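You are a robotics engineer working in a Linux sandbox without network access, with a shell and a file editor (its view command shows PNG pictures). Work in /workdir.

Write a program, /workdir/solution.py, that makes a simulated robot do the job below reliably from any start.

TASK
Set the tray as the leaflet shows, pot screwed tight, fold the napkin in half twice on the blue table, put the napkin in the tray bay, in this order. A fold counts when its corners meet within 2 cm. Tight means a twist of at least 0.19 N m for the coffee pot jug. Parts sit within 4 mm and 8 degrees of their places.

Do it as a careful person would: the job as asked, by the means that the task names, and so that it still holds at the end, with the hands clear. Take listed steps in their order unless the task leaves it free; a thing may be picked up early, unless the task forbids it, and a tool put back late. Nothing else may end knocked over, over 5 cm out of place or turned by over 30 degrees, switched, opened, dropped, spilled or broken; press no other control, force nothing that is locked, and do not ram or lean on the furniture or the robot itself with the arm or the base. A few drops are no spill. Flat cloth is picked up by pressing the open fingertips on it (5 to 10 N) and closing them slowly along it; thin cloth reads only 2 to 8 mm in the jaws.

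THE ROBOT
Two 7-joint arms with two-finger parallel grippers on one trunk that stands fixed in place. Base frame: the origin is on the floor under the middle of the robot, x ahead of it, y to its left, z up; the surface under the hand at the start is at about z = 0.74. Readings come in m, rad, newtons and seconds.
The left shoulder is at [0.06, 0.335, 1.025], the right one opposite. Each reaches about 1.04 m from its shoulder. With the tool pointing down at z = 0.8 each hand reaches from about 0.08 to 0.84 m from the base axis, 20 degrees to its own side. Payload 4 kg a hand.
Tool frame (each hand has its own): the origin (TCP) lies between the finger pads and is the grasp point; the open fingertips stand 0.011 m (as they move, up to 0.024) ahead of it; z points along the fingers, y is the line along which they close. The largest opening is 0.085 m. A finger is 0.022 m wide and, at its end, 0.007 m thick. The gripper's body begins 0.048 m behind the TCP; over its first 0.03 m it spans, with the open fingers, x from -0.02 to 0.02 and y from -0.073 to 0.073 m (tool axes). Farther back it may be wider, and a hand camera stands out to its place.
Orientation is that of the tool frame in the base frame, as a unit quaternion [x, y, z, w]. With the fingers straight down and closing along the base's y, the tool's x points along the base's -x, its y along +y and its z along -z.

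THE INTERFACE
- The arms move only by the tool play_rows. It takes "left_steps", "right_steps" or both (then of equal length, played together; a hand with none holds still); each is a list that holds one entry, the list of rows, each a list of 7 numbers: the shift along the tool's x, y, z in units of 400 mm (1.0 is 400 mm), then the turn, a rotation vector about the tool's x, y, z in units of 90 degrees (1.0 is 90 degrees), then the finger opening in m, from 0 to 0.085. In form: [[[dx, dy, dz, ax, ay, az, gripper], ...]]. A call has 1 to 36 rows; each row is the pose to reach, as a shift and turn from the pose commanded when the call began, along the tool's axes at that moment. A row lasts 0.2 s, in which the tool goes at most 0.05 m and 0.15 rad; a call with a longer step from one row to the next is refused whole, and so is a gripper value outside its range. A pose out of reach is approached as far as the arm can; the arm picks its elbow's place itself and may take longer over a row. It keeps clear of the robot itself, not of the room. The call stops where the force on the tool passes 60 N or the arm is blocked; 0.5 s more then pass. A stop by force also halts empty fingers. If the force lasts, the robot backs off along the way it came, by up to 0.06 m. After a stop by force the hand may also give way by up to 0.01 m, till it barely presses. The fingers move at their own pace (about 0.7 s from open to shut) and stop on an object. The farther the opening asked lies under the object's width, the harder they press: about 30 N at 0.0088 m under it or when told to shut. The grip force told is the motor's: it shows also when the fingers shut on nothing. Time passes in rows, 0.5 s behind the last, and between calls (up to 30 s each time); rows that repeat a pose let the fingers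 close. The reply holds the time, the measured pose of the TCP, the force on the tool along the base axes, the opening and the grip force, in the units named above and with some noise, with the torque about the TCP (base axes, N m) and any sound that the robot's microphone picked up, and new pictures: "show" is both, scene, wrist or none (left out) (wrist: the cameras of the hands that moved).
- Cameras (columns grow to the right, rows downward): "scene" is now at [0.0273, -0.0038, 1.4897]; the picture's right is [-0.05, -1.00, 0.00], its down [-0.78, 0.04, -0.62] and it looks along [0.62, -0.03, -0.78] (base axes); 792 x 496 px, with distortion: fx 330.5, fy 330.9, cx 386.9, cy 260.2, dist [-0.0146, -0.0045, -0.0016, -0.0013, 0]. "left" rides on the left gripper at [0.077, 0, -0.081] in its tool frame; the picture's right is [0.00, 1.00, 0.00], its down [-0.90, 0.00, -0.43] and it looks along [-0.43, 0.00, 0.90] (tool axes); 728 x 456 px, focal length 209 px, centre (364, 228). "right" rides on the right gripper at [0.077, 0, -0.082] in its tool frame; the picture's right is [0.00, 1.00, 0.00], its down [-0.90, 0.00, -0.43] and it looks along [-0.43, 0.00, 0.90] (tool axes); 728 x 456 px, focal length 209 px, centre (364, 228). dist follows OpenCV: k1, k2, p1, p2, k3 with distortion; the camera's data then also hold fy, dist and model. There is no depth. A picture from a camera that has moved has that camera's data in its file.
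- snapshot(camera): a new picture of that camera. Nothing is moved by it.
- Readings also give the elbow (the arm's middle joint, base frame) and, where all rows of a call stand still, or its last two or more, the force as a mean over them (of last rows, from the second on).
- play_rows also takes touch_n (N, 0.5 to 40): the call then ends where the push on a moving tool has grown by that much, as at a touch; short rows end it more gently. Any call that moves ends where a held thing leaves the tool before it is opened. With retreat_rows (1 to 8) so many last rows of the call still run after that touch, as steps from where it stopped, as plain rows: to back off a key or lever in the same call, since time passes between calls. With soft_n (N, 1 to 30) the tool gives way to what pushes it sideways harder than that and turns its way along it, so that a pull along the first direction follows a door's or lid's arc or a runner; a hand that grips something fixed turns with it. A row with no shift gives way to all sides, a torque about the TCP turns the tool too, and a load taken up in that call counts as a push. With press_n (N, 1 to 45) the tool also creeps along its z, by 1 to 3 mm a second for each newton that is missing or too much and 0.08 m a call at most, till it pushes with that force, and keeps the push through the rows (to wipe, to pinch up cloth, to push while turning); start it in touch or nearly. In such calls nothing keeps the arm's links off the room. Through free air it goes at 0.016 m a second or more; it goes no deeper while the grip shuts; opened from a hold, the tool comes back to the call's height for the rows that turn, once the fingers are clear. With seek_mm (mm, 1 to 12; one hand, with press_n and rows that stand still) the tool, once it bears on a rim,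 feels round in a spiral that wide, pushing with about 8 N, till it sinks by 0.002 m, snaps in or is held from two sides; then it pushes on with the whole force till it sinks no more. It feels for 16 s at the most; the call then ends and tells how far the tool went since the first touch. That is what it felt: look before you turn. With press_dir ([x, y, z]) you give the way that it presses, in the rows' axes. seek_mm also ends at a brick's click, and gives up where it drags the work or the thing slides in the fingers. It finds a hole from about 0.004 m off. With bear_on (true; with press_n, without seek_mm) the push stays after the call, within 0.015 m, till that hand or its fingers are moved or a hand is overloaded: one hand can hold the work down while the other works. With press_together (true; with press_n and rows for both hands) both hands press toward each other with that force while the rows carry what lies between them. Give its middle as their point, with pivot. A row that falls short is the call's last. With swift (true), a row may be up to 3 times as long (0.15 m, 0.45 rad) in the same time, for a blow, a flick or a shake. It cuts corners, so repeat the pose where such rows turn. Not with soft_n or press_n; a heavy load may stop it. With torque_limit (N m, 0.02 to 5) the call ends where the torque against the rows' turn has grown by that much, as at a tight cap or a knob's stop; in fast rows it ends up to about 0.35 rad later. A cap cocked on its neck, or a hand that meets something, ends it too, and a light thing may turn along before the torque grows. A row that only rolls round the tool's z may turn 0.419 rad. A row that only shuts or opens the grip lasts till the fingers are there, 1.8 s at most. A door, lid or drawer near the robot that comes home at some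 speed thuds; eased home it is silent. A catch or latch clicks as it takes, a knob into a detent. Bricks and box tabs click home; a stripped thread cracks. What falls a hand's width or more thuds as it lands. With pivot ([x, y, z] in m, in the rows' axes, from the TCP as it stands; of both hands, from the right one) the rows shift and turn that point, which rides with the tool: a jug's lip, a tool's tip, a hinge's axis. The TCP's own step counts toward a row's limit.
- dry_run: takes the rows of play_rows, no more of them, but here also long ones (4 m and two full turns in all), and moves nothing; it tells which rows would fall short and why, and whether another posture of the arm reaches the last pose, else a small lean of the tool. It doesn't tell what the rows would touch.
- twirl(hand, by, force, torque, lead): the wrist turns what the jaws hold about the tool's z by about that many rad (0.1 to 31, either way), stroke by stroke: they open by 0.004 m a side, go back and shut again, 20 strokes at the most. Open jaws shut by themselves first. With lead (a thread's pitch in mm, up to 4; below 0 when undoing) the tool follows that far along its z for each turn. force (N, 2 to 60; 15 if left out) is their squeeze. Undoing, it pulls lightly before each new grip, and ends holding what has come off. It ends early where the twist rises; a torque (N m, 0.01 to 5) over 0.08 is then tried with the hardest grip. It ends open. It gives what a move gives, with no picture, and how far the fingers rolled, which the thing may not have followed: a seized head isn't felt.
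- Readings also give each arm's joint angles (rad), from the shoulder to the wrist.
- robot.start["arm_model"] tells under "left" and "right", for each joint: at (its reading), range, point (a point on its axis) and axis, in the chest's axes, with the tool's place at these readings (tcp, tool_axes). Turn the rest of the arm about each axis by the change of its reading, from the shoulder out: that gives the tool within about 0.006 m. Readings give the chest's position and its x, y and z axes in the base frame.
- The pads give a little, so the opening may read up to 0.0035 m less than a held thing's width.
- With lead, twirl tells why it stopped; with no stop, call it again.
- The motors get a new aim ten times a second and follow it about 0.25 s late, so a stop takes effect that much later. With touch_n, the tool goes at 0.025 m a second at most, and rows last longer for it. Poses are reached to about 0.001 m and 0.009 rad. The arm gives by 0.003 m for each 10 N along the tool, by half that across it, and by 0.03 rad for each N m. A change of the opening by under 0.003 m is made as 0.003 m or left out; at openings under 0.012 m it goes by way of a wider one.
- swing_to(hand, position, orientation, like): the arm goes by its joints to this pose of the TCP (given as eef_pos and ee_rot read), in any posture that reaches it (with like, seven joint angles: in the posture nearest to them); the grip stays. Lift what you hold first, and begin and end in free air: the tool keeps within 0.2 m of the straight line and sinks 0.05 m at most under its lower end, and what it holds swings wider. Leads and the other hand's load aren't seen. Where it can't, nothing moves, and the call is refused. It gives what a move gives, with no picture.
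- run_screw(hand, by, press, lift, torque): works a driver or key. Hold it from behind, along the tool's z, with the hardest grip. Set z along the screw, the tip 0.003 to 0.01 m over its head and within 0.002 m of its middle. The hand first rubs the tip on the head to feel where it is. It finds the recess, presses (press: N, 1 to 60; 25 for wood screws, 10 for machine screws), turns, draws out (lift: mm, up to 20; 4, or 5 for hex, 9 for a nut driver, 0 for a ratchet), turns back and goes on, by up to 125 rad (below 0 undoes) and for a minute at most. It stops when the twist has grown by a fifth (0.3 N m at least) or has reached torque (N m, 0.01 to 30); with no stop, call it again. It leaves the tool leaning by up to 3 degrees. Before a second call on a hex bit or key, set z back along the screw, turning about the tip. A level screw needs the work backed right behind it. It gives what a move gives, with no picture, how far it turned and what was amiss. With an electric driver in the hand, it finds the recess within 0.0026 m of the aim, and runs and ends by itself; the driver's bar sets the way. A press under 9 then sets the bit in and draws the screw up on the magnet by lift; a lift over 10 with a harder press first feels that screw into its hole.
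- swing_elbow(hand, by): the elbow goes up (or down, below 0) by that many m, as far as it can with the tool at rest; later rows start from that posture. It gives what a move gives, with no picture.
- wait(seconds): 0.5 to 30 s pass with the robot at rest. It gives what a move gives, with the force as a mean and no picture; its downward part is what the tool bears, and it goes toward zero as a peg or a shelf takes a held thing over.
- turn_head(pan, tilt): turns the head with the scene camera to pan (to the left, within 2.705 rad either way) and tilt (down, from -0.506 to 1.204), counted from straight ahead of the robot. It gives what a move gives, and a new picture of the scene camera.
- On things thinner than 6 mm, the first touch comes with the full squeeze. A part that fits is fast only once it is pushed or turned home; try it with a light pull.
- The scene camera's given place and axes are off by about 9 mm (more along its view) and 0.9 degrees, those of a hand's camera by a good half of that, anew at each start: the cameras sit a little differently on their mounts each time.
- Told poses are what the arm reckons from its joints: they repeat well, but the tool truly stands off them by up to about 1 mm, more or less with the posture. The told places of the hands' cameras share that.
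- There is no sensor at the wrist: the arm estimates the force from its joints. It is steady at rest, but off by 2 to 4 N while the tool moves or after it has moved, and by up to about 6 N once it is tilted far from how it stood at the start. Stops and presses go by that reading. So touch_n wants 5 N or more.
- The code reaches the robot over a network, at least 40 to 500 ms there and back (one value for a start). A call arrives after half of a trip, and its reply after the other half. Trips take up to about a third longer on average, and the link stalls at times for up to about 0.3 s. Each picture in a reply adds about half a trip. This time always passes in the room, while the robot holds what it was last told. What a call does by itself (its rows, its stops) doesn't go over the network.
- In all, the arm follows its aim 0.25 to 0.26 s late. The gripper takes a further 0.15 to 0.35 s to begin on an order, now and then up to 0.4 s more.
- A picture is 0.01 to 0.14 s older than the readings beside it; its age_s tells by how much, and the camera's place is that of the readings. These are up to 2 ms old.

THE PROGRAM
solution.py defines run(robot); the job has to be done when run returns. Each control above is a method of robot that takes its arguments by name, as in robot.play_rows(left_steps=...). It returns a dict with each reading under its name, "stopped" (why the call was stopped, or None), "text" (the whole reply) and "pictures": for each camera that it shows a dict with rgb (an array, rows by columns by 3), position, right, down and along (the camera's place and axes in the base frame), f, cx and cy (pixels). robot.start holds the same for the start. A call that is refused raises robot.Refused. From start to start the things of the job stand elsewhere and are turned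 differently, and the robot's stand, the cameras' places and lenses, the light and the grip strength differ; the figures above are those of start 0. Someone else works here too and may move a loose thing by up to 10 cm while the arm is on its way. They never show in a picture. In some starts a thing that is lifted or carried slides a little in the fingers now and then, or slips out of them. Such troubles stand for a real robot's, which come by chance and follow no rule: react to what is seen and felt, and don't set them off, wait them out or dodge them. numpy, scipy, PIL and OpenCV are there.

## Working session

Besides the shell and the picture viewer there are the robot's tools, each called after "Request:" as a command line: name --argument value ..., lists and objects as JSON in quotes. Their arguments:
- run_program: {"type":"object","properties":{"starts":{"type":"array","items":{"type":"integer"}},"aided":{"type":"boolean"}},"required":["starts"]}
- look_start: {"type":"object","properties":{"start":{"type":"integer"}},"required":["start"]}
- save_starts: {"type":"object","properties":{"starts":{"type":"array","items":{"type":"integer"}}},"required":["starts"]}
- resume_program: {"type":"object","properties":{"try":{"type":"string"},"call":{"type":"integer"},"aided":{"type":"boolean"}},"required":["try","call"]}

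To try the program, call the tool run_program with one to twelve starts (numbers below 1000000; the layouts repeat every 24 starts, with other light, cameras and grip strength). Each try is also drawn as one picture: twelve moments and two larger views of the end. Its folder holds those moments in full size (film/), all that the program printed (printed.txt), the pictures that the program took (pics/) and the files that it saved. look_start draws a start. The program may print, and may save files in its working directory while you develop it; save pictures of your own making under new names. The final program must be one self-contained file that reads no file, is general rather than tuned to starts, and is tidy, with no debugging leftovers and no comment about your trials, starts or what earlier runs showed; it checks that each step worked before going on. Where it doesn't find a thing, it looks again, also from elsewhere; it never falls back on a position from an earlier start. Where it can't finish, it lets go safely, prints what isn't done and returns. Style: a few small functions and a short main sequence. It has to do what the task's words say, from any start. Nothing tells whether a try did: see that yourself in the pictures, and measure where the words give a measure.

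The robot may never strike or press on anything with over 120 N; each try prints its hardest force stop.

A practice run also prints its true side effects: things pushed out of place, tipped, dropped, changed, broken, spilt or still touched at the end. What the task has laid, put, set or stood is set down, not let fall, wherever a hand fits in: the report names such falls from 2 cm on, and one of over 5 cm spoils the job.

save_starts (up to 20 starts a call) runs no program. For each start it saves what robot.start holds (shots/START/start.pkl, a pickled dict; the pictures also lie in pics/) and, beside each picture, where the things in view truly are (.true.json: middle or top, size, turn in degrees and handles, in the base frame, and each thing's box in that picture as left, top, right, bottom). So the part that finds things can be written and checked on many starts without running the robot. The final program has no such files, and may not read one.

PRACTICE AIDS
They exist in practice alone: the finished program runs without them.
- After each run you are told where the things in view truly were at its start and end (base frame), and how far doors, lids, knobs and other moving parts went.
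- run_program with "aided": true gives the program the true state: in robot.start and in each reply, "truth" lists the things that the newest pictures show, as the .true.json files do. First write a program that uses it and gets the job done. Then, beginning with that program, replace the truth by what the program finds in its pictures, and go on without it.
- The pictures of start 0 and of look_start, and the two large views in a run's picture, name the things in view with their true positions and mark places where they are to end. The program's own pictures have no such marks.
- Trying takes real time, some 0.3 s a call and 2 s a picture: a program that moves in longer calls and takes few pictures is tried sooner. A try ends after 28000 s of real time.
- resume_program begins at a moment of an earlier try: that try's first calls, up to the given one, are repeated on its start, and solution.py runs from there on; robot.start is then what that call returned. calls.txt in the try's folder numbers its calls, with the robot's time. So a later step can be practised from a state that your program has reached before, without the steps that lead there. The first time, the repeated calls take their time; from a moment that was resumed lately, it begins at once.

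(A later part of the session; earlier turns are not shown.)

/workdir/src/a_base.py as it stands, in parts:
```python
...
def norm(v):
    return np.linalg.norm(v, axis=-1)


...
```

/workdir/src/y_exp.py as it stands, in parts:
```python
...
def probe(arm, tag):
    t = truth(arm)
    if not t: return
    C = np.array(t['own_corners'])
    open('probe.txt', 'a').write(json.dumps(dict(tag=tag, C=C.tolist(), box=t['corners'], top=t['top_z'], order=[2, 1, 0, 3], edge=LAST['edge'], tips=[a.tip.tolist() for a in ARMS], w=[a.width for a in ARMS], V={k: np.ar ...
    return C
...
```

Request:
run_program --starts '[1203,1218,1210,1219,1205,1229,1227,1234,1243,1253]' --aided true

```text
start 1203: the program ran to its end; ended at 135 s after 49 calls; force stops 0; side effects: none; picture: runs/075_start1203/film.png
truly, at the start (base frame, m): coffee pot boiler middle [0.829, -0.126, 0.772], turned -115.0 degrees; coffee funnel middle [0.52, -0.388, 0.779], turned -96.0 degrees; filter gasket middle [0.512, -0.458, 0.762], turned -96.0 degrees; coffee pot lid middle [0.722, -0.093, 0.757], turned -93.0 degrees; demitasse middle [0.642, -0.683, 0.762], turned 11.0 degrees; demitasse middle [0.537, -0.553, 0.762], turned 161.0 degrees; blue sugar bowl middle [0.548, -0.074, 0.758], turned -85.0 degrees; sugar bowl lid middle [0.624, -0.128, 0.755], turned -107.0 degrees; coffee pot jug middle [0.529, -0.2, 0.775], turned 96.0 degrees; napkin middle [0.678, 0.186, 0.74], its own corners [[0.57, 0.38, 0.741], [0.487, 0.089, 0.741], [0.778, 0.0, 0.741], [0.86, 0.291, 0.742]], 100% lying open; blue table top [0.815, -0.15, 0.74], turned -90.0 degrees; tray bay top [0.72, -0.482, 0.745], turned -90.0 degrees; funnel rest middle [0.516, -0.423, 0.759], turned -96.0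 degrees; coffee tray middle [0.72, -0.4, 0.75], turned -90.0 degrees
truly, at the end (base frame, m): coffee pot boiler middle [0.829, -0.126, 0.772], turned -115.0 degrees; coffee funnel middle [0.52, -0.388, 0.779], turned -96.0 degrees; filter gasket middle [0.512, -0.458, 0.762], turned -96.0 degrees; coffee pot lid middle [0.722, -0.093, 0.757], turned -93.0 degrees; blue sugar bowl middle [0.548, -0.074, 0.758], turned -85.0 degrees; sugar bowl lid middle [0.624, -0.128, 0.755], turned -107.0 degrees; coffee pot jug middle [0.529, -0.2, 0.775], turned 96.0 degrees; napkin middle [0.508, 0.06, 0.745], its own corners [[0.426, 0.004, 0.743], [0.43, 0.004, 0.736], [0.433, -0.001, 0.734], [0.436, 0.008, 0.75]], 26% lying open; blue table top [0.815, -0.15, 0.74], turned -90.0 degrees; tray bay top [0.72, -0.482, 0.745], turned -90.0 degrees

start 1218: the program ran to its end; ended at 147 s after 56 calls; force stops 0; side effects: none; picture: runs/075_start1218/film.png
truly, at the start (base frame, m): coffee pot boiler middle [0.805, -0.078, 0.772], turned -114.0 degrees; coffee funnel middle [0.531, -0.25, 0.779], turned -102.0 degrees; filter gasket middle [0.516, -0.319, 0.762], turned -102.0 degrees; coffee pot lid middle [0.7, -0.08, 0.757], turned -90.0 degrees; demitasse middle [0.554, -0.439, 0.762], turned 45.0 degrees; demitasse middle [0.651, -0.594, 0.762], turned 28.0 degrees; blue sugar bowl middle [0.525, -0.021, 0.758], turned -159.0 degrees; sugar bowl lid middle [0.624, -0.097, 0.755], turned -89.0 degrees; coffee pot jug middle [0.518, -0.13, 0.775], turned -11.0 degrees; napkin middle [0.686, 0.198, 0.74], its own corners [[0.523, 0.349, 0.741], [0.535, 0.047, 0.741], [0.839, 0.053, 0.741], [0.827, 0.355, 0.742]], 100% lying open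; blue table top [0.815, -0.1, 0.74], turned -90.0 degrees; tray bay top [0.72, -0.432, 0.745], turned -90.0 degrees; funnel rest middle [0.524, -0.284, 0.759], turned -102.0 degrees; coffee tray middle [0.72, -0.35, 0.75], turned -90.0 degrees
truly, at the end (base frame, m): coffee pot boiler middle [0.805, -0.078, 0.772], turned -114.0 degrees; coffee funnel middle [0.531, -0.25, 0.779], turned -102.0 degrees; filter gasket middle [0.516, -0.319, 0.762], turned -102.0 degrees; coffee pot lid middle [0.7, -0.08, 0.757], turned -90.0 degrees; demitasse middle [0.554, -0.439, 0.762], turned 45.0 degrees; blue sugar bowl middle [0.525, -0.021, 0.758], turned -159.0 degrees; sugar bowl lid middle [0.624, -0.097, 0.755], turned -89.0 degrees; coffee pot jug middle [0.518, -0.13, 0.775], turned -11.0 degrees; napkin middle [0.504, 0.059, 0.746], its own corners [[0.426, 0.008, 0.744], [0.433, -0.004, 0.737], [0.438, -0.007, 0.734], [0.439, 0.004, 0.746]], 26% lying open; blue table top [0.815, -0.1, 0.74], turned -90.0 degrees; tray bay top [0.72, -0.432, 0.745], turned -90.0 degrees; funnel rest middle [0.524, -0.284, 0.759], turned -102.0 degrees

start 1210: the program ran to its end; ended at 144 s after 49 calls; force stops 0; side effects: none; picture: runs/075_start1210/film.png
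truly, at the start (base frame, m): coffee pot boiler middle [0.891, -0.11, 0.772], turned -92.0 degrees; coffee funnel middle [0.482, -0.268, 0.779], turned -85.0 degrees; filter gasket middle [0.488, -0.338, 0.762], turned -85.0 degrees; coffee pot lid middle [0.698, -0.054, 0.757], turned -78.0 degrees; demitasse middle [0.488, -0.432, 0.762], turned -109.0 degrees; demitasse middle [0.472, -0.583, 0.762], turned 137.0 degrees; blue sugar bowl middle [0.481, -0.033, 0.758], turned -105.0 degrees; sugar bowl lid middle [0.615, -0.082, 0.755], turned -90.0 degrees; coffee pot jug middle [0.473, -0.139, 0.775], turned -22.0 degrees; napkin middle [0.696, 0.169, 0.74], its own corners [[0.542, 0.329, 0.741], [0.537, 0.027, 0.741], [0.84, 0.015, 0.741], [0.846, 0.317, 0.742]], 100% lying open; blue table top [0.765, -0.1, 0.74], turned -90.0 degrees; tray bay top [0.67, -0.432, 0.745], turned -90.0 degrees; funnel rest middle [0.485, -0.303, 0.759], turned -85.0 degrees; coffee tray middle [0.67, -0.35, 0.75], turned -90.0 degrees
truly, at the end (base frame, m): coffee funnel middle [0.482, -0.268, 0.779], turned -85.0 degrees; filter gasket middle [0.488, -0.338, 0.762], turned -85.0 degrees; coffee pot lid middle [0.698, -0.054, 0.757], turned -78.0 degrees; demitasse middle [0.488, -0.432, 0.762], turned -109.0 degrees; blue sugar bowl middle [0.481, -0.033, 0.758], turned -105.0 degrees; sugar bowl lid middle [0.615, -0.082, 0.755], turned -90.0 degrees; coffee pot jug middle [0.473, -0.139, 0.775], turned -22.0 degrees; napkin middle [0.427, 0.17, 0.735], its own corners [[0.366, 0.104, 0.731], [0.377, 0.175, 0.642], [0.395, 0.176, 0.641], [0.372, 0.098, 0.738]], 24% lying open; blue table top [0.765, -0.1, 0.74], turned -90.0 degrees; tray bay top [0.67, -0.432,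 0.745], turned -90.0 degrees; funnel rest middle [0.485, -0.303, 0.759], turned -85.0 degrees

start 1219: the program ran to its end; ended at 132 s after 49 calls; force stops 0; side effects: none; picture: runs/075_start1219/film.png
truly, at the start (base frame, m): coffee pot boiler middle [0.836, -0.073, 0.772], turned -102.0 degrees; coffee funnel middle [0.496, -0.315, 0.779], turned -97.0 degrees; filter gasket middle [0.487, -0.384, 0.762], turned -97.0 degrees; coffee pot lid middle [0.714, -0.078, 0.757], turned -68.0 degrees; demitasse middle [0.477, -0.476, 0.762], turned 150.0 degrees; demitasse middle [0.616, -0.626, 0.762], turned 51.0 degrees; blue sugar bowl middle [0.471, -0.034, 0.758], turned -80.0 degrees; sugar bowl lid middle [0.579, -0.07, 0.755], turned -172.0 degrees; coffee pot jug middle [0.487, -0.141, 0.775], turned 89.0 degrees; napkin middle [0.606, 0.219, 0.74], its own corners [[0.447, 0.374, 0.741], [0.452, 0.071, 0.741], [0.755, 0.07, 0.741], [0.751, 0.372, 0.742]], 100% lying open; blue table top [0.765, -0.1, 0.74], turned -90.0 degrees; tray bay top [0.67, -0.432, 0.745], turned -90.0 degrees; funnel rest middle [0.491, -0.35, 0.759], turned -97.0 degrees; coffee tray middle [0.67, -0.35, 0.75], turned -90.0 degrees
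truly, at the end (base frame, m): coffee pot boiler middle [0.836, -0.073, 0.772], turned -102.0 degrees; coffee funnel middle [0.496, -0.315, 0.779], turned -97.0 degrees; filter gasket middle [0.487, -0.384, 0.762], turned -97.0 degrees; coffee pot lid middle [0.714, -0.078, 0.757], turned -68.0 degrees; demitasse middle [0.477, -0.476, 0.762], turned 150.0 degrees; blue sugar bowl middle [0.468, -0.042, 0.758], turned -80.0 degrees; sugar bowl lid middle [0.579, -0.07, 0.755], turned -172.0 degrees; coffee pot jug middle [0.487, -0.141, 0.775], turned 89.0 degrees; napkin middle [0.439, 0.048, 0.741], its own corners [[0.372, -0.02, 0.743], [0.38, -0.017, 0.706], [0.385, -0.011, 0.705], [0.38, -0.021, 0.751]], 25% lying open; blue table top [0.765, -0.1, 0.74], turned -90.0 degrees; tray bay top [0.67, -0.432, 0.745], turned -90.0 degrees; funnel rest middle [0.491, -0.35, 0.759], turned -97.0 degrees

start 1205: the program ran to its end; ended at 128 s after 49 calls; force stops 0; side effects: none; picture: runs/075_start1205/film.png
truly, at the start (base frame, m): coffee pot boiler middle [0.7, -0.075, 0.772], turned -90.0 degrees; coffee funnel middle [0.425, -0.244, 0.779], turned -86.0 degrees; filter gasket middle [0.43, -0.314, 0.762], turned -86.0 degrees; coffee pot lid middle [0.603, -0.097, 0.757], turned -91.0 degrees; demitasse middle [0.455, -0.478, 0.762], turned -108.0 degrees; demitasse middle [0.472, -0.63, 0.762], turned 56.0 degrees; blue sugar bowl middle [0.847, -0.047, 0.758], turned 162.0 degrees; sugar bowl lid middle [0.548, -0.012, 0.755], turned -84.0 degrees; coffee pot jug middle [0.41, -0.106, 0.775], turned 100.0 degrees; napkin middle [0.571, 0.205, 0.74], its own corners [[0.374, 0.306, 0.741], [0.467, 0.019, 0.741], [0.758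, 0.107, 0.741], [0.664, 0.394, 0.742]], 100% lying open; blue table top [0.715, -0.1, 0.74], turned -90.0 degrees; tray bay top [0.62, -0.432, 0.745], turned -90.0 degrees; coffee tray middle [0.62, -0.35, 0.75], turned -90.0 degrees; funnel rest middle [0.427, -0.279, 0.759], turned -86.0 degrees; coffee tray leaflet middle [0.889, -0.34, 0.873], turned -96.0 degrees
truly, at the end (base frame, m): coffee pot boiler middle [0.7, -0.075, 0.772], turned -90.0 degrees; coffee funnel middle [0.425, -0.244, 0.779], turned -86.0 degrees; filter gasket middle [0.43, -0.314, 0.762], turned -86.0 degrees; coffee pot lid middle [0.603, -0.097, 0.757], turned -91.0 degrees; demitasse middle [0.455, -0.478, 0.762], turned -108.0 degrees; sugar bowl lid middle [0.548, -0.012, 0.755], turned -84.0 degrees; coffee pot jug middle [0.41, -0.106, 0.775], turned 100.0 degrees; napkin middle [0.41, 0.085, 0.744], its own corners [[0.336, 0.02, 0.748], [0.333, 0.018, 0.739], [0.337, 0.015, 0.735], [0.341, 0.02, 0.748]], 27% lying open; blue table top [0.715, -0.1, 0.74], turned -90.0 degrees; tray bay top [0.62, -0.432, 0.745], turned -90.0 degrees; funnel rest middle [0.427, -0.279, 0.759], turned -86.0 degrees

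start 1229: the program ran to its end; ended at 144 s after 49 calls; force stops 0; side effects: none; picture: runs/075_start1229/film.png
truly, at the start (base frame, m): coffee pot boiler middle [0.7, -0.075, 0.772], turned -90.0 degrees; coffee funnel middle [0.425, -0.244, 0.779], turned -86.0 degrees; filter gasket middle [0.43, -0.314, 0.762], turned -86.0 degrees; coffee pot lid middle [0.603, -0.097, 0.757], turned -91.0 degrees; demitasse middle [0.455, -0.478, 0.762], turned -108.0 degrees; demitasse middle [0.472, -0.629, 0.762], turned 56.0 degrees; blue sugar bowl middle [0.847, -0.047, 0.758], turned 162.0 degrees; sugar bowl lid middle [0.548, -0.012, 0.755], turned -84.0 degrees; coffee pot jug middle [0.41, -0.106, 0.775], turned 100.0 degrees; napkin middle [0.571, 0.205, 0.74], its own corners [[0.374, 0.306, 0.741], [0.467, 0.019, 0.741], [0.758, 0.108, 0.741], [0.664, 0.395, 0.742]], 100% lying open; blue table top [0.715, -0.1, 0.74], turned -90.0 degrees; tray bay top [0.62, -0.432, 0.745], turned -90.0 degrees; coffee tray middle [0.62, -0.35, 0.75], turned -90.0 degrees; funnel rest middle [0.427, -0.279, 0.759], turned -86.0 degrees; coffee tray leaflet middle [0.889, -0.34, 0.873], turned -96.0 degrees
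truly, at the end (base frame, m): coffee pot boiler middle [0.7, -0.075, 0.772], turned -90.0 degrees; coffee funnel middle [0.425, -0.244, 0.779], turned -86.0 degrees; filter gasket middle [0.43, -0.314, 0.762], turned -86.0 degrees; coffee pot lid middle [0.603, -0.097, 0.757], turned -91.0 degrees; demitasse middle [0.455, -0.478, 0.762], turned -108.0 degrees; sugar bowl lid middle [0.548, -0.012, 0.755], turned -84.0 degrees; coffee pot jug middle [0.41, -0.106, 0.775], turned 100.0 degrees; napkin middle [0.397, 0.041, 0.744], its own corners [[0.319, -0.02, 0.745], [0.328, -0.009, 0.719], [0.332, -0.011, 0.717], [0.326, -0.024, 0.746]], 26% lying open; blue table top [0.715, -0.1, 0.74], turned -90.0 degrees; tray bay top [0.62, -0.432, 0.745], turned -90.0 degrees; funnel rest middle [0.427, -0.279, 0.759], turned -86.0 degrees

start 1227: the program ran to its end; ended at 137 s after 49 calls; force stops 0; side effects: none; picture: runs/075_start1227/film.png
truly, at the start (base frame, m): coffee pot boiler middle [0.829, -0.126, 0.772], turned -115.0 degrees; coffee funnel middle [0.52, -0.388, 0.779], turned -96.0 degrees; filter gasket middle [0.512, -0.458, 0.762], turned -96.0 degrees; coffee pot lid middle [0.722, -0.093, 0.757], turned -93.0 degrees; demitasse middle [0.642, -0.683, 0.762], turned 11.0 degrees; demitasse middle [0.537, -0.553, 0.762], turned 161.0 degrees; blue sugar bowl middle [0.548, -0.074, 0.758], turned -85.0 degrees; sugar bowl lid middle [0.624, -0.128, 0.755], turned -107.0 degrees; coffee pot jug middle [0.529, -0.2, 0.775], turned 96.0 degrees; napkin middle [0.678, 0.186, 0.74], its own corners [[0.57, 0.38, 0.741], [0.487, 0.089, 0.741], [0.778, 0.0, 0.741], [0.86, 0.291, 0.742]], 100% lying open; blue table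 top [0.815, -0.15, 0.74], turned -90.0 degrees; tray bay top [0.72, -0.482, 0.745], turned -90.0 degrees; funnel rest middle [0.516, -0.423, 0.759], turned -96.0 degrees; coffee tray middle [0.72, -0.4, 0.75], turned -90.0 degrees
truly, at the end (base frame, m): coffee pot boiler middle [0.829, -0.126, 0.772], turned -115.0 degrees; coffee funnel middle [0.52, -0.388, 0.779], turned -96.0 degrees; filter gasket middle [0.512, -0.458, 0.762], turned -96.0 degrees; coffee pot lid middle [0.722, -0.093, 0.757], turned -93.0 degrees; blue sugar bowl middle [0.548, -0.074, 0.758], turned -85.0 degrees; sugar bowl lid middle [0.624, -0.128, 0.755], turned -107.0 degrees; coffee pot jug middle [0.529, -0.2, 0.775], turned 96.0 degrees; napkin middle [0.484, 0.114, 0.739], its own corners [[0.414, 0.051, 0.721], [0.439, 0.066, 0.682], [0.442, 0.062, 0.681], [0.42, 0.053, 0.735]], 23% lying open; blue table top [0.815, -0.15, 0.74], turned -90.0 degrees; tray bay top [0.72, -0.482, 0.745], turned -90.0 degrees

start 1234: the program ran to its end; ended at 128 s after 49 calls; force stops 0; side effects: none; picture: runs/075_start1234/film.png
truly, at the start (base frame, m): coffee pot boiler middle [0.891, -0.11, 0.772], turned -92.0 degrees; coffee funnel middle [0.482, -0.268, 0.779], turned -85.0 degrees; filter gasket middle [0.488, -0.338, 0.762], turned -85.0 degrees; coffee pot lid middle [0.698, -0.054, 0.757], turned -78.0 degrees; demitasse middle [0.488, -0.432, 0.762], turned -109.0 degrees; demitasse middle [0.472, -0.583, 0.762], turned 137.0 degrees; blue sugar bowl middle [0.481, -0.033, 0.758], turned -105.0 degrees; sugar bowl lid middle [0.615, -0.082, 0.755], turned -90.0 degrees; coffee pot jug middle [0.473, -0.139, 0.775], turned -22.0 degrees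; napkin middle [0.696, 0.169, 0.74], its own corners [[0.542, 0.329, 0.741], [0.537, 0.027, 0.741], [0.84, 0.015, 0.741], [0.846, 0.317, 0.742]], 100% lying open; blue table top [0.765, -0.1, 0.74], turned -90.0 degrees; tray bay top [0.67, -0.432, 0.745], turned -90.0 degrees; coffee tray middle [0.67, -0.35, 0.75], turned -90.0 degrees; funnel rest middle [0.485, -0.303, 0.759], turned -85.0 degrees; coffee tray leaflet middle [0.912, -0.403, 0.873], turned -88.0 degrees
truly, at the end (base frame, m): coffee funnel middle [0.482, -0.268, 0.779], turned -85.0 degrees; filter gasket middle [0.488, -0.338, 0.762], turned -85.0 degrees; coffee pot lid middle [0.698, -0.054, 0.757], turned -78.0 degrees; demitasse middle [0.488, -0.432, 0.762], turned -109.0 degrees; blue sugar bowl middle [0.481, -0.033, 0.758], turned -105.0 degrees; sugar bowl lid middle [0.615, -0.082, 0.755], turned -90.0 degrees; coffee pot jug middle [0.473, -0.139, 0.775], turned -22.0 degrees; napkin middle [0.46, 0.048, 0.744], its own corners [[0.381, -0.005, 0.741], [0.383, -0.015, 0.739], [0.386, -0.018, 0.734], [0.393, -0.018, 0.742]], 25% lying open; blue table top [0.765, -0.1, 0.74], turned -90.0 degrees; tray bay top [0.67, -0.432, 0.745], turned -90.0 degrees; funnel rest middle [0.485, -0.303, 0.759], turned -85.0 degrees

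start 1243: the program ran to its end; ended at 132 s after 49 calls; force stops 0; side effects: none; picture: runs/075_start1243/film.png
truly, at the start (base frame, m): coffee pot boiler middle [0.836, -0.073, 0.772], turned -102.0 degrees; coffee funnel middle [0.496, -0.315, 0.779], turned -97.0 degrees; filter gasket middle [0.487, -0.384, 0.762], turned -97.0 degrees; coffee pot lid middle [0.714, -0.078, 0.757], turned -68.0 degrees; demitasse middle [0.477, -0.476, 0.762], turned 150.0 degrees; demitasse middle [0.616, -0.626, 0.762], turned 51.0 degrees; blue sugar bowl middle [0.471, -0.034, 0.758], turned -80.0 degrees; sugar bowl lid middle [0.579, -0.07, 0.755], turned -172.0 degrees; coffee pot jug middle [0.487, -0.141, 0.775], turned 89.0 degrees; napkin middle [0.606, 0.219, 0.74], its own corners [[0.447, 0.374, 0.741], [0.452, 0.071, 0.741], [0.755, 0.07, 0.741], [0.751, 0.372, 0.742]], 100% lying open; blue table top [0.765, -0.1, 0.74], turned -90.0 degrees; tray bay top [0.67, -0.432, 0.745], turned -90.0 degrees; funnel rest middle [0.491, -0.35, 0.759], turned -97.0 degrees; coffee tray middle [0.67, -0.35, 0.75], turned -90.0 degrees
truly, at the end (base frame, m): coffee funnel middle [0.496, -0.315, 0.779], turned -97.0 degrees; filter gasket middle [0.487, -0.384, 0.762], turned -97.0 degrees; coffee pot lid middle [0.714, -0.078, 0.757], turned -68.0 degrees; demitasse middle [0.477, -0.476, 0.762], turned 150.0 degrees; blue sugar bowl middle [0.469, -0.046, 0.758], turned -79.0 degrees; sugar bowl lid middle [0.579, -0.07, 0.755], turned -172.0 degrees; coffee pot jug middle [0.487, -0.141, 0.775], turned 89.0 degrees; napkin middle [0.441, 0.037, 0.742], its own corners [[0.368, -0.028, 0.74], [0.386, -0.034, 0.716], [0.392, -0.03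, 0.714], [0.377, -0.03, 0.748]], 25% lying open; blue table top [0.765, -0.1, 0.74], turned -90.0 degrees; tray bay top [0.67, -0.432, 0.745], turned -90.0 degrees; funnel rest middle [0.491, -0.35, 0.759], turned -97.0 degrees

start 1253: the program ran to its end; ended at 140 s after 49 calls; force stops 0; side effects: none; picture: runs/075_start1253/film.png
truly, at the start (base frame, m): coffee pot boiler middle [0.7, -0.075, 0.772], turned -90.0 degrees; coffee funnel middle [0.425, -0.244, 0.779], turned -86.0 degrees; filter gasket middle [0.43, -0.314, 0.762], turned -86.0 degrees; coffee pot lid middle [0.603, -0.097, 0.757], turned -91.0 degrees; demitasse middle [0.455, -0.478, 0.762], turned -108.0 degrees; demitasse middle [0.472, -0.63, 0.762], turned 56.0 degrees; blue sugar bowl middle [0.847, -0.047, 0.758], turned 162.0 degrees; sugar bowl lid middle [0.548, -0.012, 0.755], turned -84.0 degrees; coffee pot jug middle [0.41, -0.106, 0.775], turned 100.0 degrees; napkin middle [0.571, 0.205, 0.74], its own corners [[0.374, 0.306, 0.741], [0.467, 0.019, 0.741], [0.758, 0.107, 0.741], [0.664, 0.394, 0.742]], 100% lying open; blue table top [0.715, -0.1, 0.74], turned -90.0 degrees; tray bay top [0.62, -0.432, 0.745], turned -90.0 degrees; coffee tray middle [0.62, -0.35, 0.75], turned -90.0 degrees; funnel rest middle [0.427, -0.279, 0.759], turned -86.0 degrees; coffee tray leaflet middle [0.889, -0.34, 0.873], turned -96.0 degrees
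truly, at the end (base frame, m): coffee pot boiler middle [0.7, -0.075, 0.772], turned -90.0 degrees; coffee funnel middle [0.425, -0.244, 0.779], turned -86.0 degrees; filter gasket middle [0.43, -0.314, 0.762], turned -86.0 degrees; coffee pot lid middle [0.603, -0.097, 0.757], turned -91.0 degrees; demitasse middle [0.455, -0.478, 0.762], turned -108.0 degrees; sugar bowl lid middle [0.548, -0.012, 0.755], turned -84.0 degrees; coffee pot jug middle [0.41, -0.106, 0.775], turned 100.0 degrees; napkin middle [0.424, 0.097, 0.745], its own corners [[0.348, 0.035, 0.742], [0.349, 0.026, 0.741], [0.351, 0.02, 0.741], [0.35, 0.041, 0.75]], 28% lying open; blue table top [0.715, -0.1, 0.74], turned -90.0 degrees; tray bay top [0.62, -0.432, 0.745], turned -90.0 degrees; funnel rest middle [0.427, -0.279, 0.759], turned -86.0 degrees
```

```bash
cd /workdir && cat > dev/t6.py <<'E'
import sys, json, glob, numpy as np
for d in sorted(glob.glob(f'runs/{sys.argv[1]}_*')):
    P=[json.loads(l) for l in open(d+'/probe.txt')]
    prev=[p for p in P if p['tag']=='scoop'][0]; b=np.array(prev['C'])[1:3].mean(0)*1000
    s=d[-4:]
    for k,p in zip(['F']+P[0]['V']['again'],[p for p in P if p['tag']=='look']):
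        C=np.array(p['C'])*1000; m=C[1:3].mean(0)
        s+=' | P%s len%4.0f (%3.0f %3.0f %3.0f)'%(k,np.array(p['box'])[:,1].max()*1000-m[1],*(m-b)); b=m
    print(s)
E
python dev/t6.py 075
```

```text
1203 | PF len 133 ( -4   6   4) | P2 len 145 ( -2  -9  -2) | P1 len 144 (  0  -4  -1) | P1 len 142 (  0  -0   2) | P1 len 142 (  0  -2  -0) | P3 len 140 (  0   4   2)
1205 | PF len 138 ( -2   3   2) | P0 len 140 (  0   0  -1) | P0 len 141 (  0   0   0) | P2 len 140 (  0   2   0) | P3 len 138 (  0   2   0) | P0 len 142 (  0   1   0)
1210 | PF len 133 ( -4   4   4) | P3 len 134 ( -9  12   0) | P3 len 128 (  1  12 -21) | P2 len 126 (  4  20 -19) | P1 len 113 ( -4  38 -15) | P0 len  87 (  0  74 -29)
1218 | PF len 139 ( -2   0   3) | P0 len 138 (  0   4  -0) | P0 len 140 (  0   2   0) | P1 len 145 (  2 -10  -1) | P1 len 142 (  0  -8   0) | P3 len 143 (  0  -4  -0)
1219 | PF len 140 ( -2  -4   1) | P3 len 150 ( -2 -16  -0) | P2 len 150 ( -4 -15   0) | P0 len 133 (  8   6 -21) | P1 len 130 ( -7   6   0) | P1 len 136 ( -2  -2  -0)
1227 | PF len 136 ( -4   6   4) | P3 len 137 ( -6   6  -0) | P1 len 138 (  2   2 -19) | P0 len 123 ( -2  18  -0) | P1 len 130 ( -8   8  -2) | P3 len 127 ( 10  12 -20)
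1229 | PF len 131 ( -4   1   5) | P0 len 132 ( -2   0  -0) | P2 len 142 ( -2 -14  -0) | P3 len 140 ( -4 -10   0) | P3 len 136 ( -1  -8 -10) | P0 len 131 (  6  11  -8)
1234 | PF len 137 ( -3   3   3) | P0 len 138 ( -2   2   0) | P3 len 146 (  2  -9  -1) | P2 len 148 (  2 -14   0) | P3 len 146 (  2  -8   0) | P3 len 136 ( -4  -1  -0)
1243 | PF len 140 (  0  -6   0) | P2 len 141 ( -4 -14   0) | P3 len 138 ( -1 -12  -1) | P0 len 133 ( -6   4   2) | P2 len 142 ( -1 -10   0) | P2 len 138 ( -2  -3  -0)
1253 | PF len 142 ( -5   6   4) | P2 len 145 ( 12  -1   4) | P3 len 139 (  2  11   0) | P1 len 145 (  2   2   0) | P1 len 144 (  0   0   0) | P2 len 148 (  3  -6   0)
```

```bash
cd /workdir && cat > dev/t7.py <<'E'
import sys, json, glob, numpy as np, itertools
A=[]
for r in sys.argv[1:]:
  for d in sorted(glob.glob(f'runs/{r}_*')):
    try: P=[json.loads(l) for l in open(d+'/probe.txt')]
    except Exception: continue
    s=[p for p in P if p['tag']=='let_go'][:1]; q=[p for p in P if p['tag']=='pat']
    if len(q)<2: continue
    C0=np.array(s[0]['C'])*1000; C=np.array(q[1]['C'])*1000; D=C-C.mean(0)
    S,i,j=max((np.linalg.norm(C[i]-C[j]),i,j) for i,j in itertools.combinations(range(4),2))
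    f=lambda v:'['+' '.join('%3d'%round(x) for x in v)+']'
    print(d[5:8],d[-4:],'strip 0-3',f(C0[0]-C0[3]),'1-2',f(C0[1]-C0[2]),'bay S%3.0f'%S,i,j,f(C[i]-C[j]),' 0-3',f(C[0]-C[3]),'1-2',f(C[1]-C[2]),'top-bot',f((C[0]+C[3]-C[1]-C[2])/2))
    A.append(np.r_[C[0]-C[3],C[1]-C[2],(C[0]+C[3]-C[1]-C[2])/2])
print(np.round(np.mean(A,0),1),np.round(np.std(A,0),1))
E
python dev/t7.py 059 064 069; grep -h "^.*strip top-low" runs/04[79]_*/log.txt | cut -c1-120 | head -12; ls runs/070_start2055
```

```text
059 1162 strip 0-3 [ -7   7   0] 1-2 [ -5   7   3] bay S 12 0 2 [-12   3   1]  0-3 [ -7   3  -3] 1-2 [ -6  -4   0] top-bot [ -6   4   2]
059 1171 strip 0-3 [ -9   5   1] 1-2 [ -5   4   4] bay S 18 0 3 [ -5 -17  -5]  0-3 [ -5 -17  -5] 1-2 [ -6  -5   0] top-bot [ -4  -1   2]
059 2019 strip 0-3 [ -7   7   2] 1-2 [ -3   6   3] bay S 12 0 2 [-10  -5   3]  0-3 [ -9  -2  -4] 1-2 [ -6  -1   1] top-bot [ -2  -4   4]
059 2021 strip 0-3 [ -4   7   2] 1-2 [ -2   6   6] bay S 10 0 2 [-10  -2   0]  0-3 [ -5  -4  -5] 1-2 [ -4  -1   0] top-bot [ -6   0   2]
059 2026 strip 0-3 [ -6   6   2] 1-2 [ -3   5   6] bay S 26 0 3 [ 22  -9 -11]  0-3 [ 22  -9 -11] 1-2 [ -1   5   0] top-bot [  4  -5   6]
059 2034 strip 0-3 [ -6   6   3] 1-2 [ -3   4   5] bay S 14 0 2 [-14  -1   0]  0-3 [ -9   4  -3] 1-2 [ -6  -1   1] top-bot [ -6  -2   1]
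059 2035 strip 0-3 [ -7   6   2] 1-2 [ -2   5   5] bay S 16 1 3 [-13   3  -8]  0-3 [-11   5  -7] 1-2 [ -6  -2   2] top-bot [  4  -2   6]
059 2050 strip 0-3 [ -6   6   3] 1-2 [ -4   4   6] bay S 19 2 3 [ 16  -8  -5]  0-3 [ -1  -2  -5] 1-2 [ -6  -4   1] top-bot [-14   9   2]
064 1203 strip 0-3 [ -6   5   4] 1-2 [ -3   5   5] bay S 14 0 3 [-11   9  -2]  0-3 [-11   9  -2] 1-2 [ -5  -2   1] top-bot [  0  -8   2]
064 1205 strip 0-3 [ -4   7   2] 1-2 [ -6   6   4] bay S 16 0 2 [-16   1   0]  0-3 [ -6   5  -3] 1-2 [ -9  -2   0] top-bot [ -8   0   2]
064 1210 strip 0-3 [ -5   7   4] 1-2 [ -4   6   6] bay S 17 0 3 [ -2 -16  -5]  0-3 [ -2 -16  -5] 1-2 [ -6   0   0] top-bot [  0  -1   2]
064 1218 strip 0-3 [ -5   7   3] 1-2 [ -5   6   4] bay S 18 0 2 [-18   2   0]  0-3 [ -7   5  -3] 1-2 [ -8  -4   0] top-bot [-10   2   2]
064 1219 strip 0-3 [ -6   6   2] 1-2 [ -3   5   5] bay S 11 0 3 [-10   2  -5]  0-3 [-10   2  -5] 1-2 [ -7  -2   0] top-bot [  0  -2   4]
064 1227 strip 0-3 [ -7   5   3] 1-2 [ -4   5   4] bay S 21 0 2 [ -1 -21   2]  0-3 [  7 -19  -2] 1-2 [ -3  -3   1] top-bot [ -3 -10   2]
064 1229 strip 0-3 [ -6   6   2] 1-2 [ -3   4   6] bay S 18 1 3 [-13  11  -5]  0-3 [-11   8  -4] 1-2 [ -5   0   2] top-bot [  5  -7   4]
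064 1234 strip 0-3 [ -6   6   3] 1-2 [ -4   4   5] bay S 13 1 3 [-11   2  -6]  0-3 [ -5   5  -4] 1-2 [ -6  -3   2] top-bot [  6  -1   5]
069 1203 strip 0-3 [ -9   4  -1] 1-2 [ -2   3   5] bay S 13 0 2 [-11  -1   6]  0-3 [-11   2  -4] 1-2 [ -6  -2   1] top-bot [ -2  -1   8]
069 1205 strip 0-3 [ -5   7   2] 1-2 [ -5   5   5] bay S 20 0 2 [-14  14   1]  0-3 [-11   8  -3] 1-2 [ -6  -2   1] top-bot [ -6  11   2]
069 1210 strip 0-3 [ -7   6   3] 1-2 [ -3   4   5] bay S 17 0 2 [ -7 -15   1]  0-3 [ -4 -13  -4] 1-2 [ -5  -6   0] top-bot [ -2  -6   3]
069 1219 strip 0-3 [ -5  11   3] 1-2 [ -9   7  -4] bay S 14 1 2 [-14   0   0]  0-3 [ -5   3  -4] 1-2 [-14   0   0] top-bot [ -4   2   4]
069 1227 strip 0-3 [ -5   7   3] 1-2 [ -6   7   4] bay S 28 0 2 [-11 -26   3]  0-3 [ -5 -11  -2] 1-2 [ -8  -3   1] top-bot [ -4 -19   4]
069 1229 strip 0-3 [ -5   7   3] 1-2 [ -3   5   6] bay S 23 1 3 [-15  18  -1]  0-3 [ -7  15  -1] 1-2 [ -5   0   1] top-bot [  9 -10   1]
069 1234 strip 0-3 [ -7   6   1] 1-2 [ -4   5   5] bay S 13 0 3 [-12   4  -4]  0-3 [-12   4  -4] 1-2 [ -6  -3   1] top-bot [  0  -2   2]
069 1243 strip 0-3 [ -6   8   1] 1-2 [ -7   8   3] bay S 30 0 2 [-10 -28   0]  0-3 [  0 -23  -3] 1-2 [ -8   1   0] top-bot [ -6 -17   2]
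069 1251 strip 0-3 [ -8   4   0] 1-2 [ -5   3   5] bay S 10 0 3 [ -9  -1  -5]  0-3 [ -9  -1  -5] 1-2 [ -7  -4   1] top-bot [ -1  -2   5]
069 1253 strip 0-3 [-12   8   0] 1-2 [ -4   6   4] bay S 18 0 3 [ -8 -14  -8]  0-3 [ -8 -14  -8] 1-2 [ -6  -3   0] top-bot [  6  -4   5]
069 1258 strip 0-3 [ -6   6   1] 1-2 [ -4   3   5] bay S 12 0 3 [-11   5  -3]  0-3 [-11   5  -3] 1-2 [ -5  -3   1] top-bot [  1  -1   2]
069 1275 strip 0-3 [ -7   4   1] 1-2 [ -3   3   4] bay S 13 1 3 [ -6  -4 -11]  0-3 [-10  -1  -7] 1-2 [ -5  -3   1] top-bot [ -2   2   8]
[-5.8 -1.8 -4.2 -6.1 -2.   0.7 -1.8 -2.6  3.3] [6.8 9.6 2.  2.2 2.1 0.7 5.1 6.3 1.8]
108 strip top-low R[-4 4 5] L[-6 5 3] over[16 20 14 20] z[-8 -3 -6 -3] seen-mean R[-1 -1] L[-2 1] sides[139 304 151 298]
110 strip top-low R[-2 4 6] L[-10 6 2] over[20 22 4 14] z[-8 -2 0 2] seen-mean R[1 -2] L[-3 0] sides[144 305 151 299]
89 strip top-low R[-3 4 5] L[-11 5 1] over[18 21 1 12] z[-6 -1 1 2] seen-mean R[1 -2] L[-3 1] sides[142 305 151 296]
114 strip top-low R[-3 6 4] L[-5 6 3] over[17 20 13 18] z[-8 -4 -4 -1] seen-mean R[2 -2] L[2 2] sides[147 306 151 299]
101 strip top-low R[-2 4 4] L[-6 5 3] over[18 20 14 20] z[-9 -5 -6 -3] seen-mean R[2 1] L[0 2] sides[143 303 150 298]
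99 strip top-low R[-3 5 6] L[-4 7 2] over[18 21 14 18] z[-8 -2 -3 -1] seen-mean R[1 -2] L[0 2] sides[134 306 151 300]
105 strip top-low R[-3 5 7] L[-5 6 2] over[17 20 14 19] z[-10 -3 -6 -4] seen-mean R[0 -2] L[0 1] sides[141 306 151 299]
116 strip top-low R[-3 5 5] L[-6 5 0] over[16 19 13 19] z[-16 -11 -9 -9] seen-mean R[2 0] L[2 1] sides[129 304 147 303]
429 strip top-low R[-2 5 5] L[-6 5 1] over[19 21 12 18] z[-9 -4 -1 0] seen-mean R[2 0] L[-2 3] sides[147 306 150 300]
512 strip top-low R[-3 5 5] L[-8 5 2] over[18 21 12 20] z[-10 -5 -5 -3] seen-mean R[1 0] L[-1 1] sides[146 304 151 301]
515 strip top-low R[-2 5 5] L[-6 5 3] over[18 20 15 21] z[-9 -4 -6 -3] seen-mean R[0 -1] L[0 1] sides[146 304 151 299]
483 strip top-low R[-4 7 3] L[-4 7 2] over[16 20 15 19] z[-9 -6 -7 -5] seen-mean R[1 -4] L[2 0] sides[141 306 151 300]
calls.txt
film
film.png
pics
printed.txt
solution.py
```

```bash
cd /workdir && cat > dev/t8.py <<'E'
import sys, json, glob, numpy as np, itertools
L=[]
for r in ['059','064','069']:
  for d in sorted(glob.glob(f'runs/{r}_*')):
    try: P=[json.loads(l) for l in open(d+'/probe.txt')]
    except Exception: continue
    q=[p for p in P if p['tag']=='pat']
    if len(q)==2: L.append([q[0]['C'],q[1]['C']])
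L=np.array(L)*1000
def S(C): return np.linalg.norm(C[:,:,None]-C[:,None],axis=-1).max((1,2))
for k,n in enumerate(['table','bay']):
  for name,f1,f2 in [('as is',[0,0,0],[0,0,0]),('x',[6,0,0],[0,0,0]),('x + centre',[6,0,0],[1.8,2.6,0]),('xy + centre',[6,2,0],[1.8,2.6,0]),('xy + centre4',[6,3,0],[1.8,4,0])]:
    C=L[:,k]+np.outer([.5,.5,-.5,-.5],f1)+np.outer([.5,-.5,-.5,.5],f2)
    s=S(C); print(n,name,'mean %.1f'%s.mean(),np.sort(s.round().astype(int)))
E
python dev/t8.py; grep -n "0.0012" -r src_old*/ release_052.py | head
```

```text
table as is mean 17.4 [12 13 13 14 14 14 14 14 15 15 15 16 16 16 16 17 17 18 18 18 19 19 21 22
 23 24 24 31]
table x mean 16.3 [11 11 12 12 12 12 13 13 13 14 14 14 14 14 15 15 17 18 18 18 18 18 19 22
 22 22 24 31]
table x + centre mean 17.0 [12 12 13 13 13 13 13 14 15 15 15 16 16 16 16 16 17 17 18 19 20 20 20 20
 21 22 24 29]
table xy + centre mean 17.5 [13 13 13 13 14 14 14 15 15 15 16 16 16 16 16 17 18 18 18 19 20 20 20 21
 22 22 26 29]
table xy + centre4 mean 18.2 [13 13 14 14 15 15 16 16 16 16 17 17 18 18 18 18 18 18 19 20 20 20 20 21
 21 21 27 28]
bay as is mean 16.7 [10 10 11 12 12 12 13 13 13 13 14 14 14 16 16 17 17 18 18 18 18 19 20 21
 23 26 28 30]
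bay x mean 14.7 [ 7  8  8  8  8  9  9  9 10 10 11 11 12 12 13 14 15 15 16 17 18 18 20 21
 23 27 29 31]
bay x + centre mean 14.2 [ 7  7  7  8  8  8  9  9  9 10 11 11 12 12 13 14 14 15 16 17 18 20 20 21
 23 24 26 31]
bay xy + centre mean 14.0 [ 7  7  8  8  8  9  9 10 10 10 11 11 12 12 12 13 14 15 15 15 16 19 20 21
 21 22 26 31]
bay xy + centre4 mean 14.2 [ 7  8  8  8  9 10 10 10 11 11 11 12 12 13 13 13 14 14 14 14 15 19 20 20
 21 22 25 31]
src_old1/d_view.py:138:    cells = lattice(level(np.mean([view.p for view in views], 0), TABLE), (0.45, 0.5, 0), 0.0012)[:, :, 0]
src_old1/d_view.py:144:        found = view.pixels(cells[0, 0] + 0.0012 * places @ [Y, X])
src_old3/y_quick.py:12:    d = dice(robot); V.update(near=[0.0005, 0.0012][d.integers(2)], second=[np.array([-0.011, -0.008, 0]), np.array([-0.011, 0.0, 0])][d.integers(2)]); print(V, end=' ')
src_old4/g_napkin.py:151:    near = 0.0012 * np.cross(UP, along)
src_old4/y_quick.py:12:    d = dice(robot); V.update(near=[0.0005, 0.0012][d.integers(2)], second=[np.array([-0.011, -0.008, 0]), np.array([-0.011, 0.0, 0])][d.integers(2)]); print(V, end=' ')
release_052.py:1124:    near = 0.0012 * np.cross(UP, along)
```

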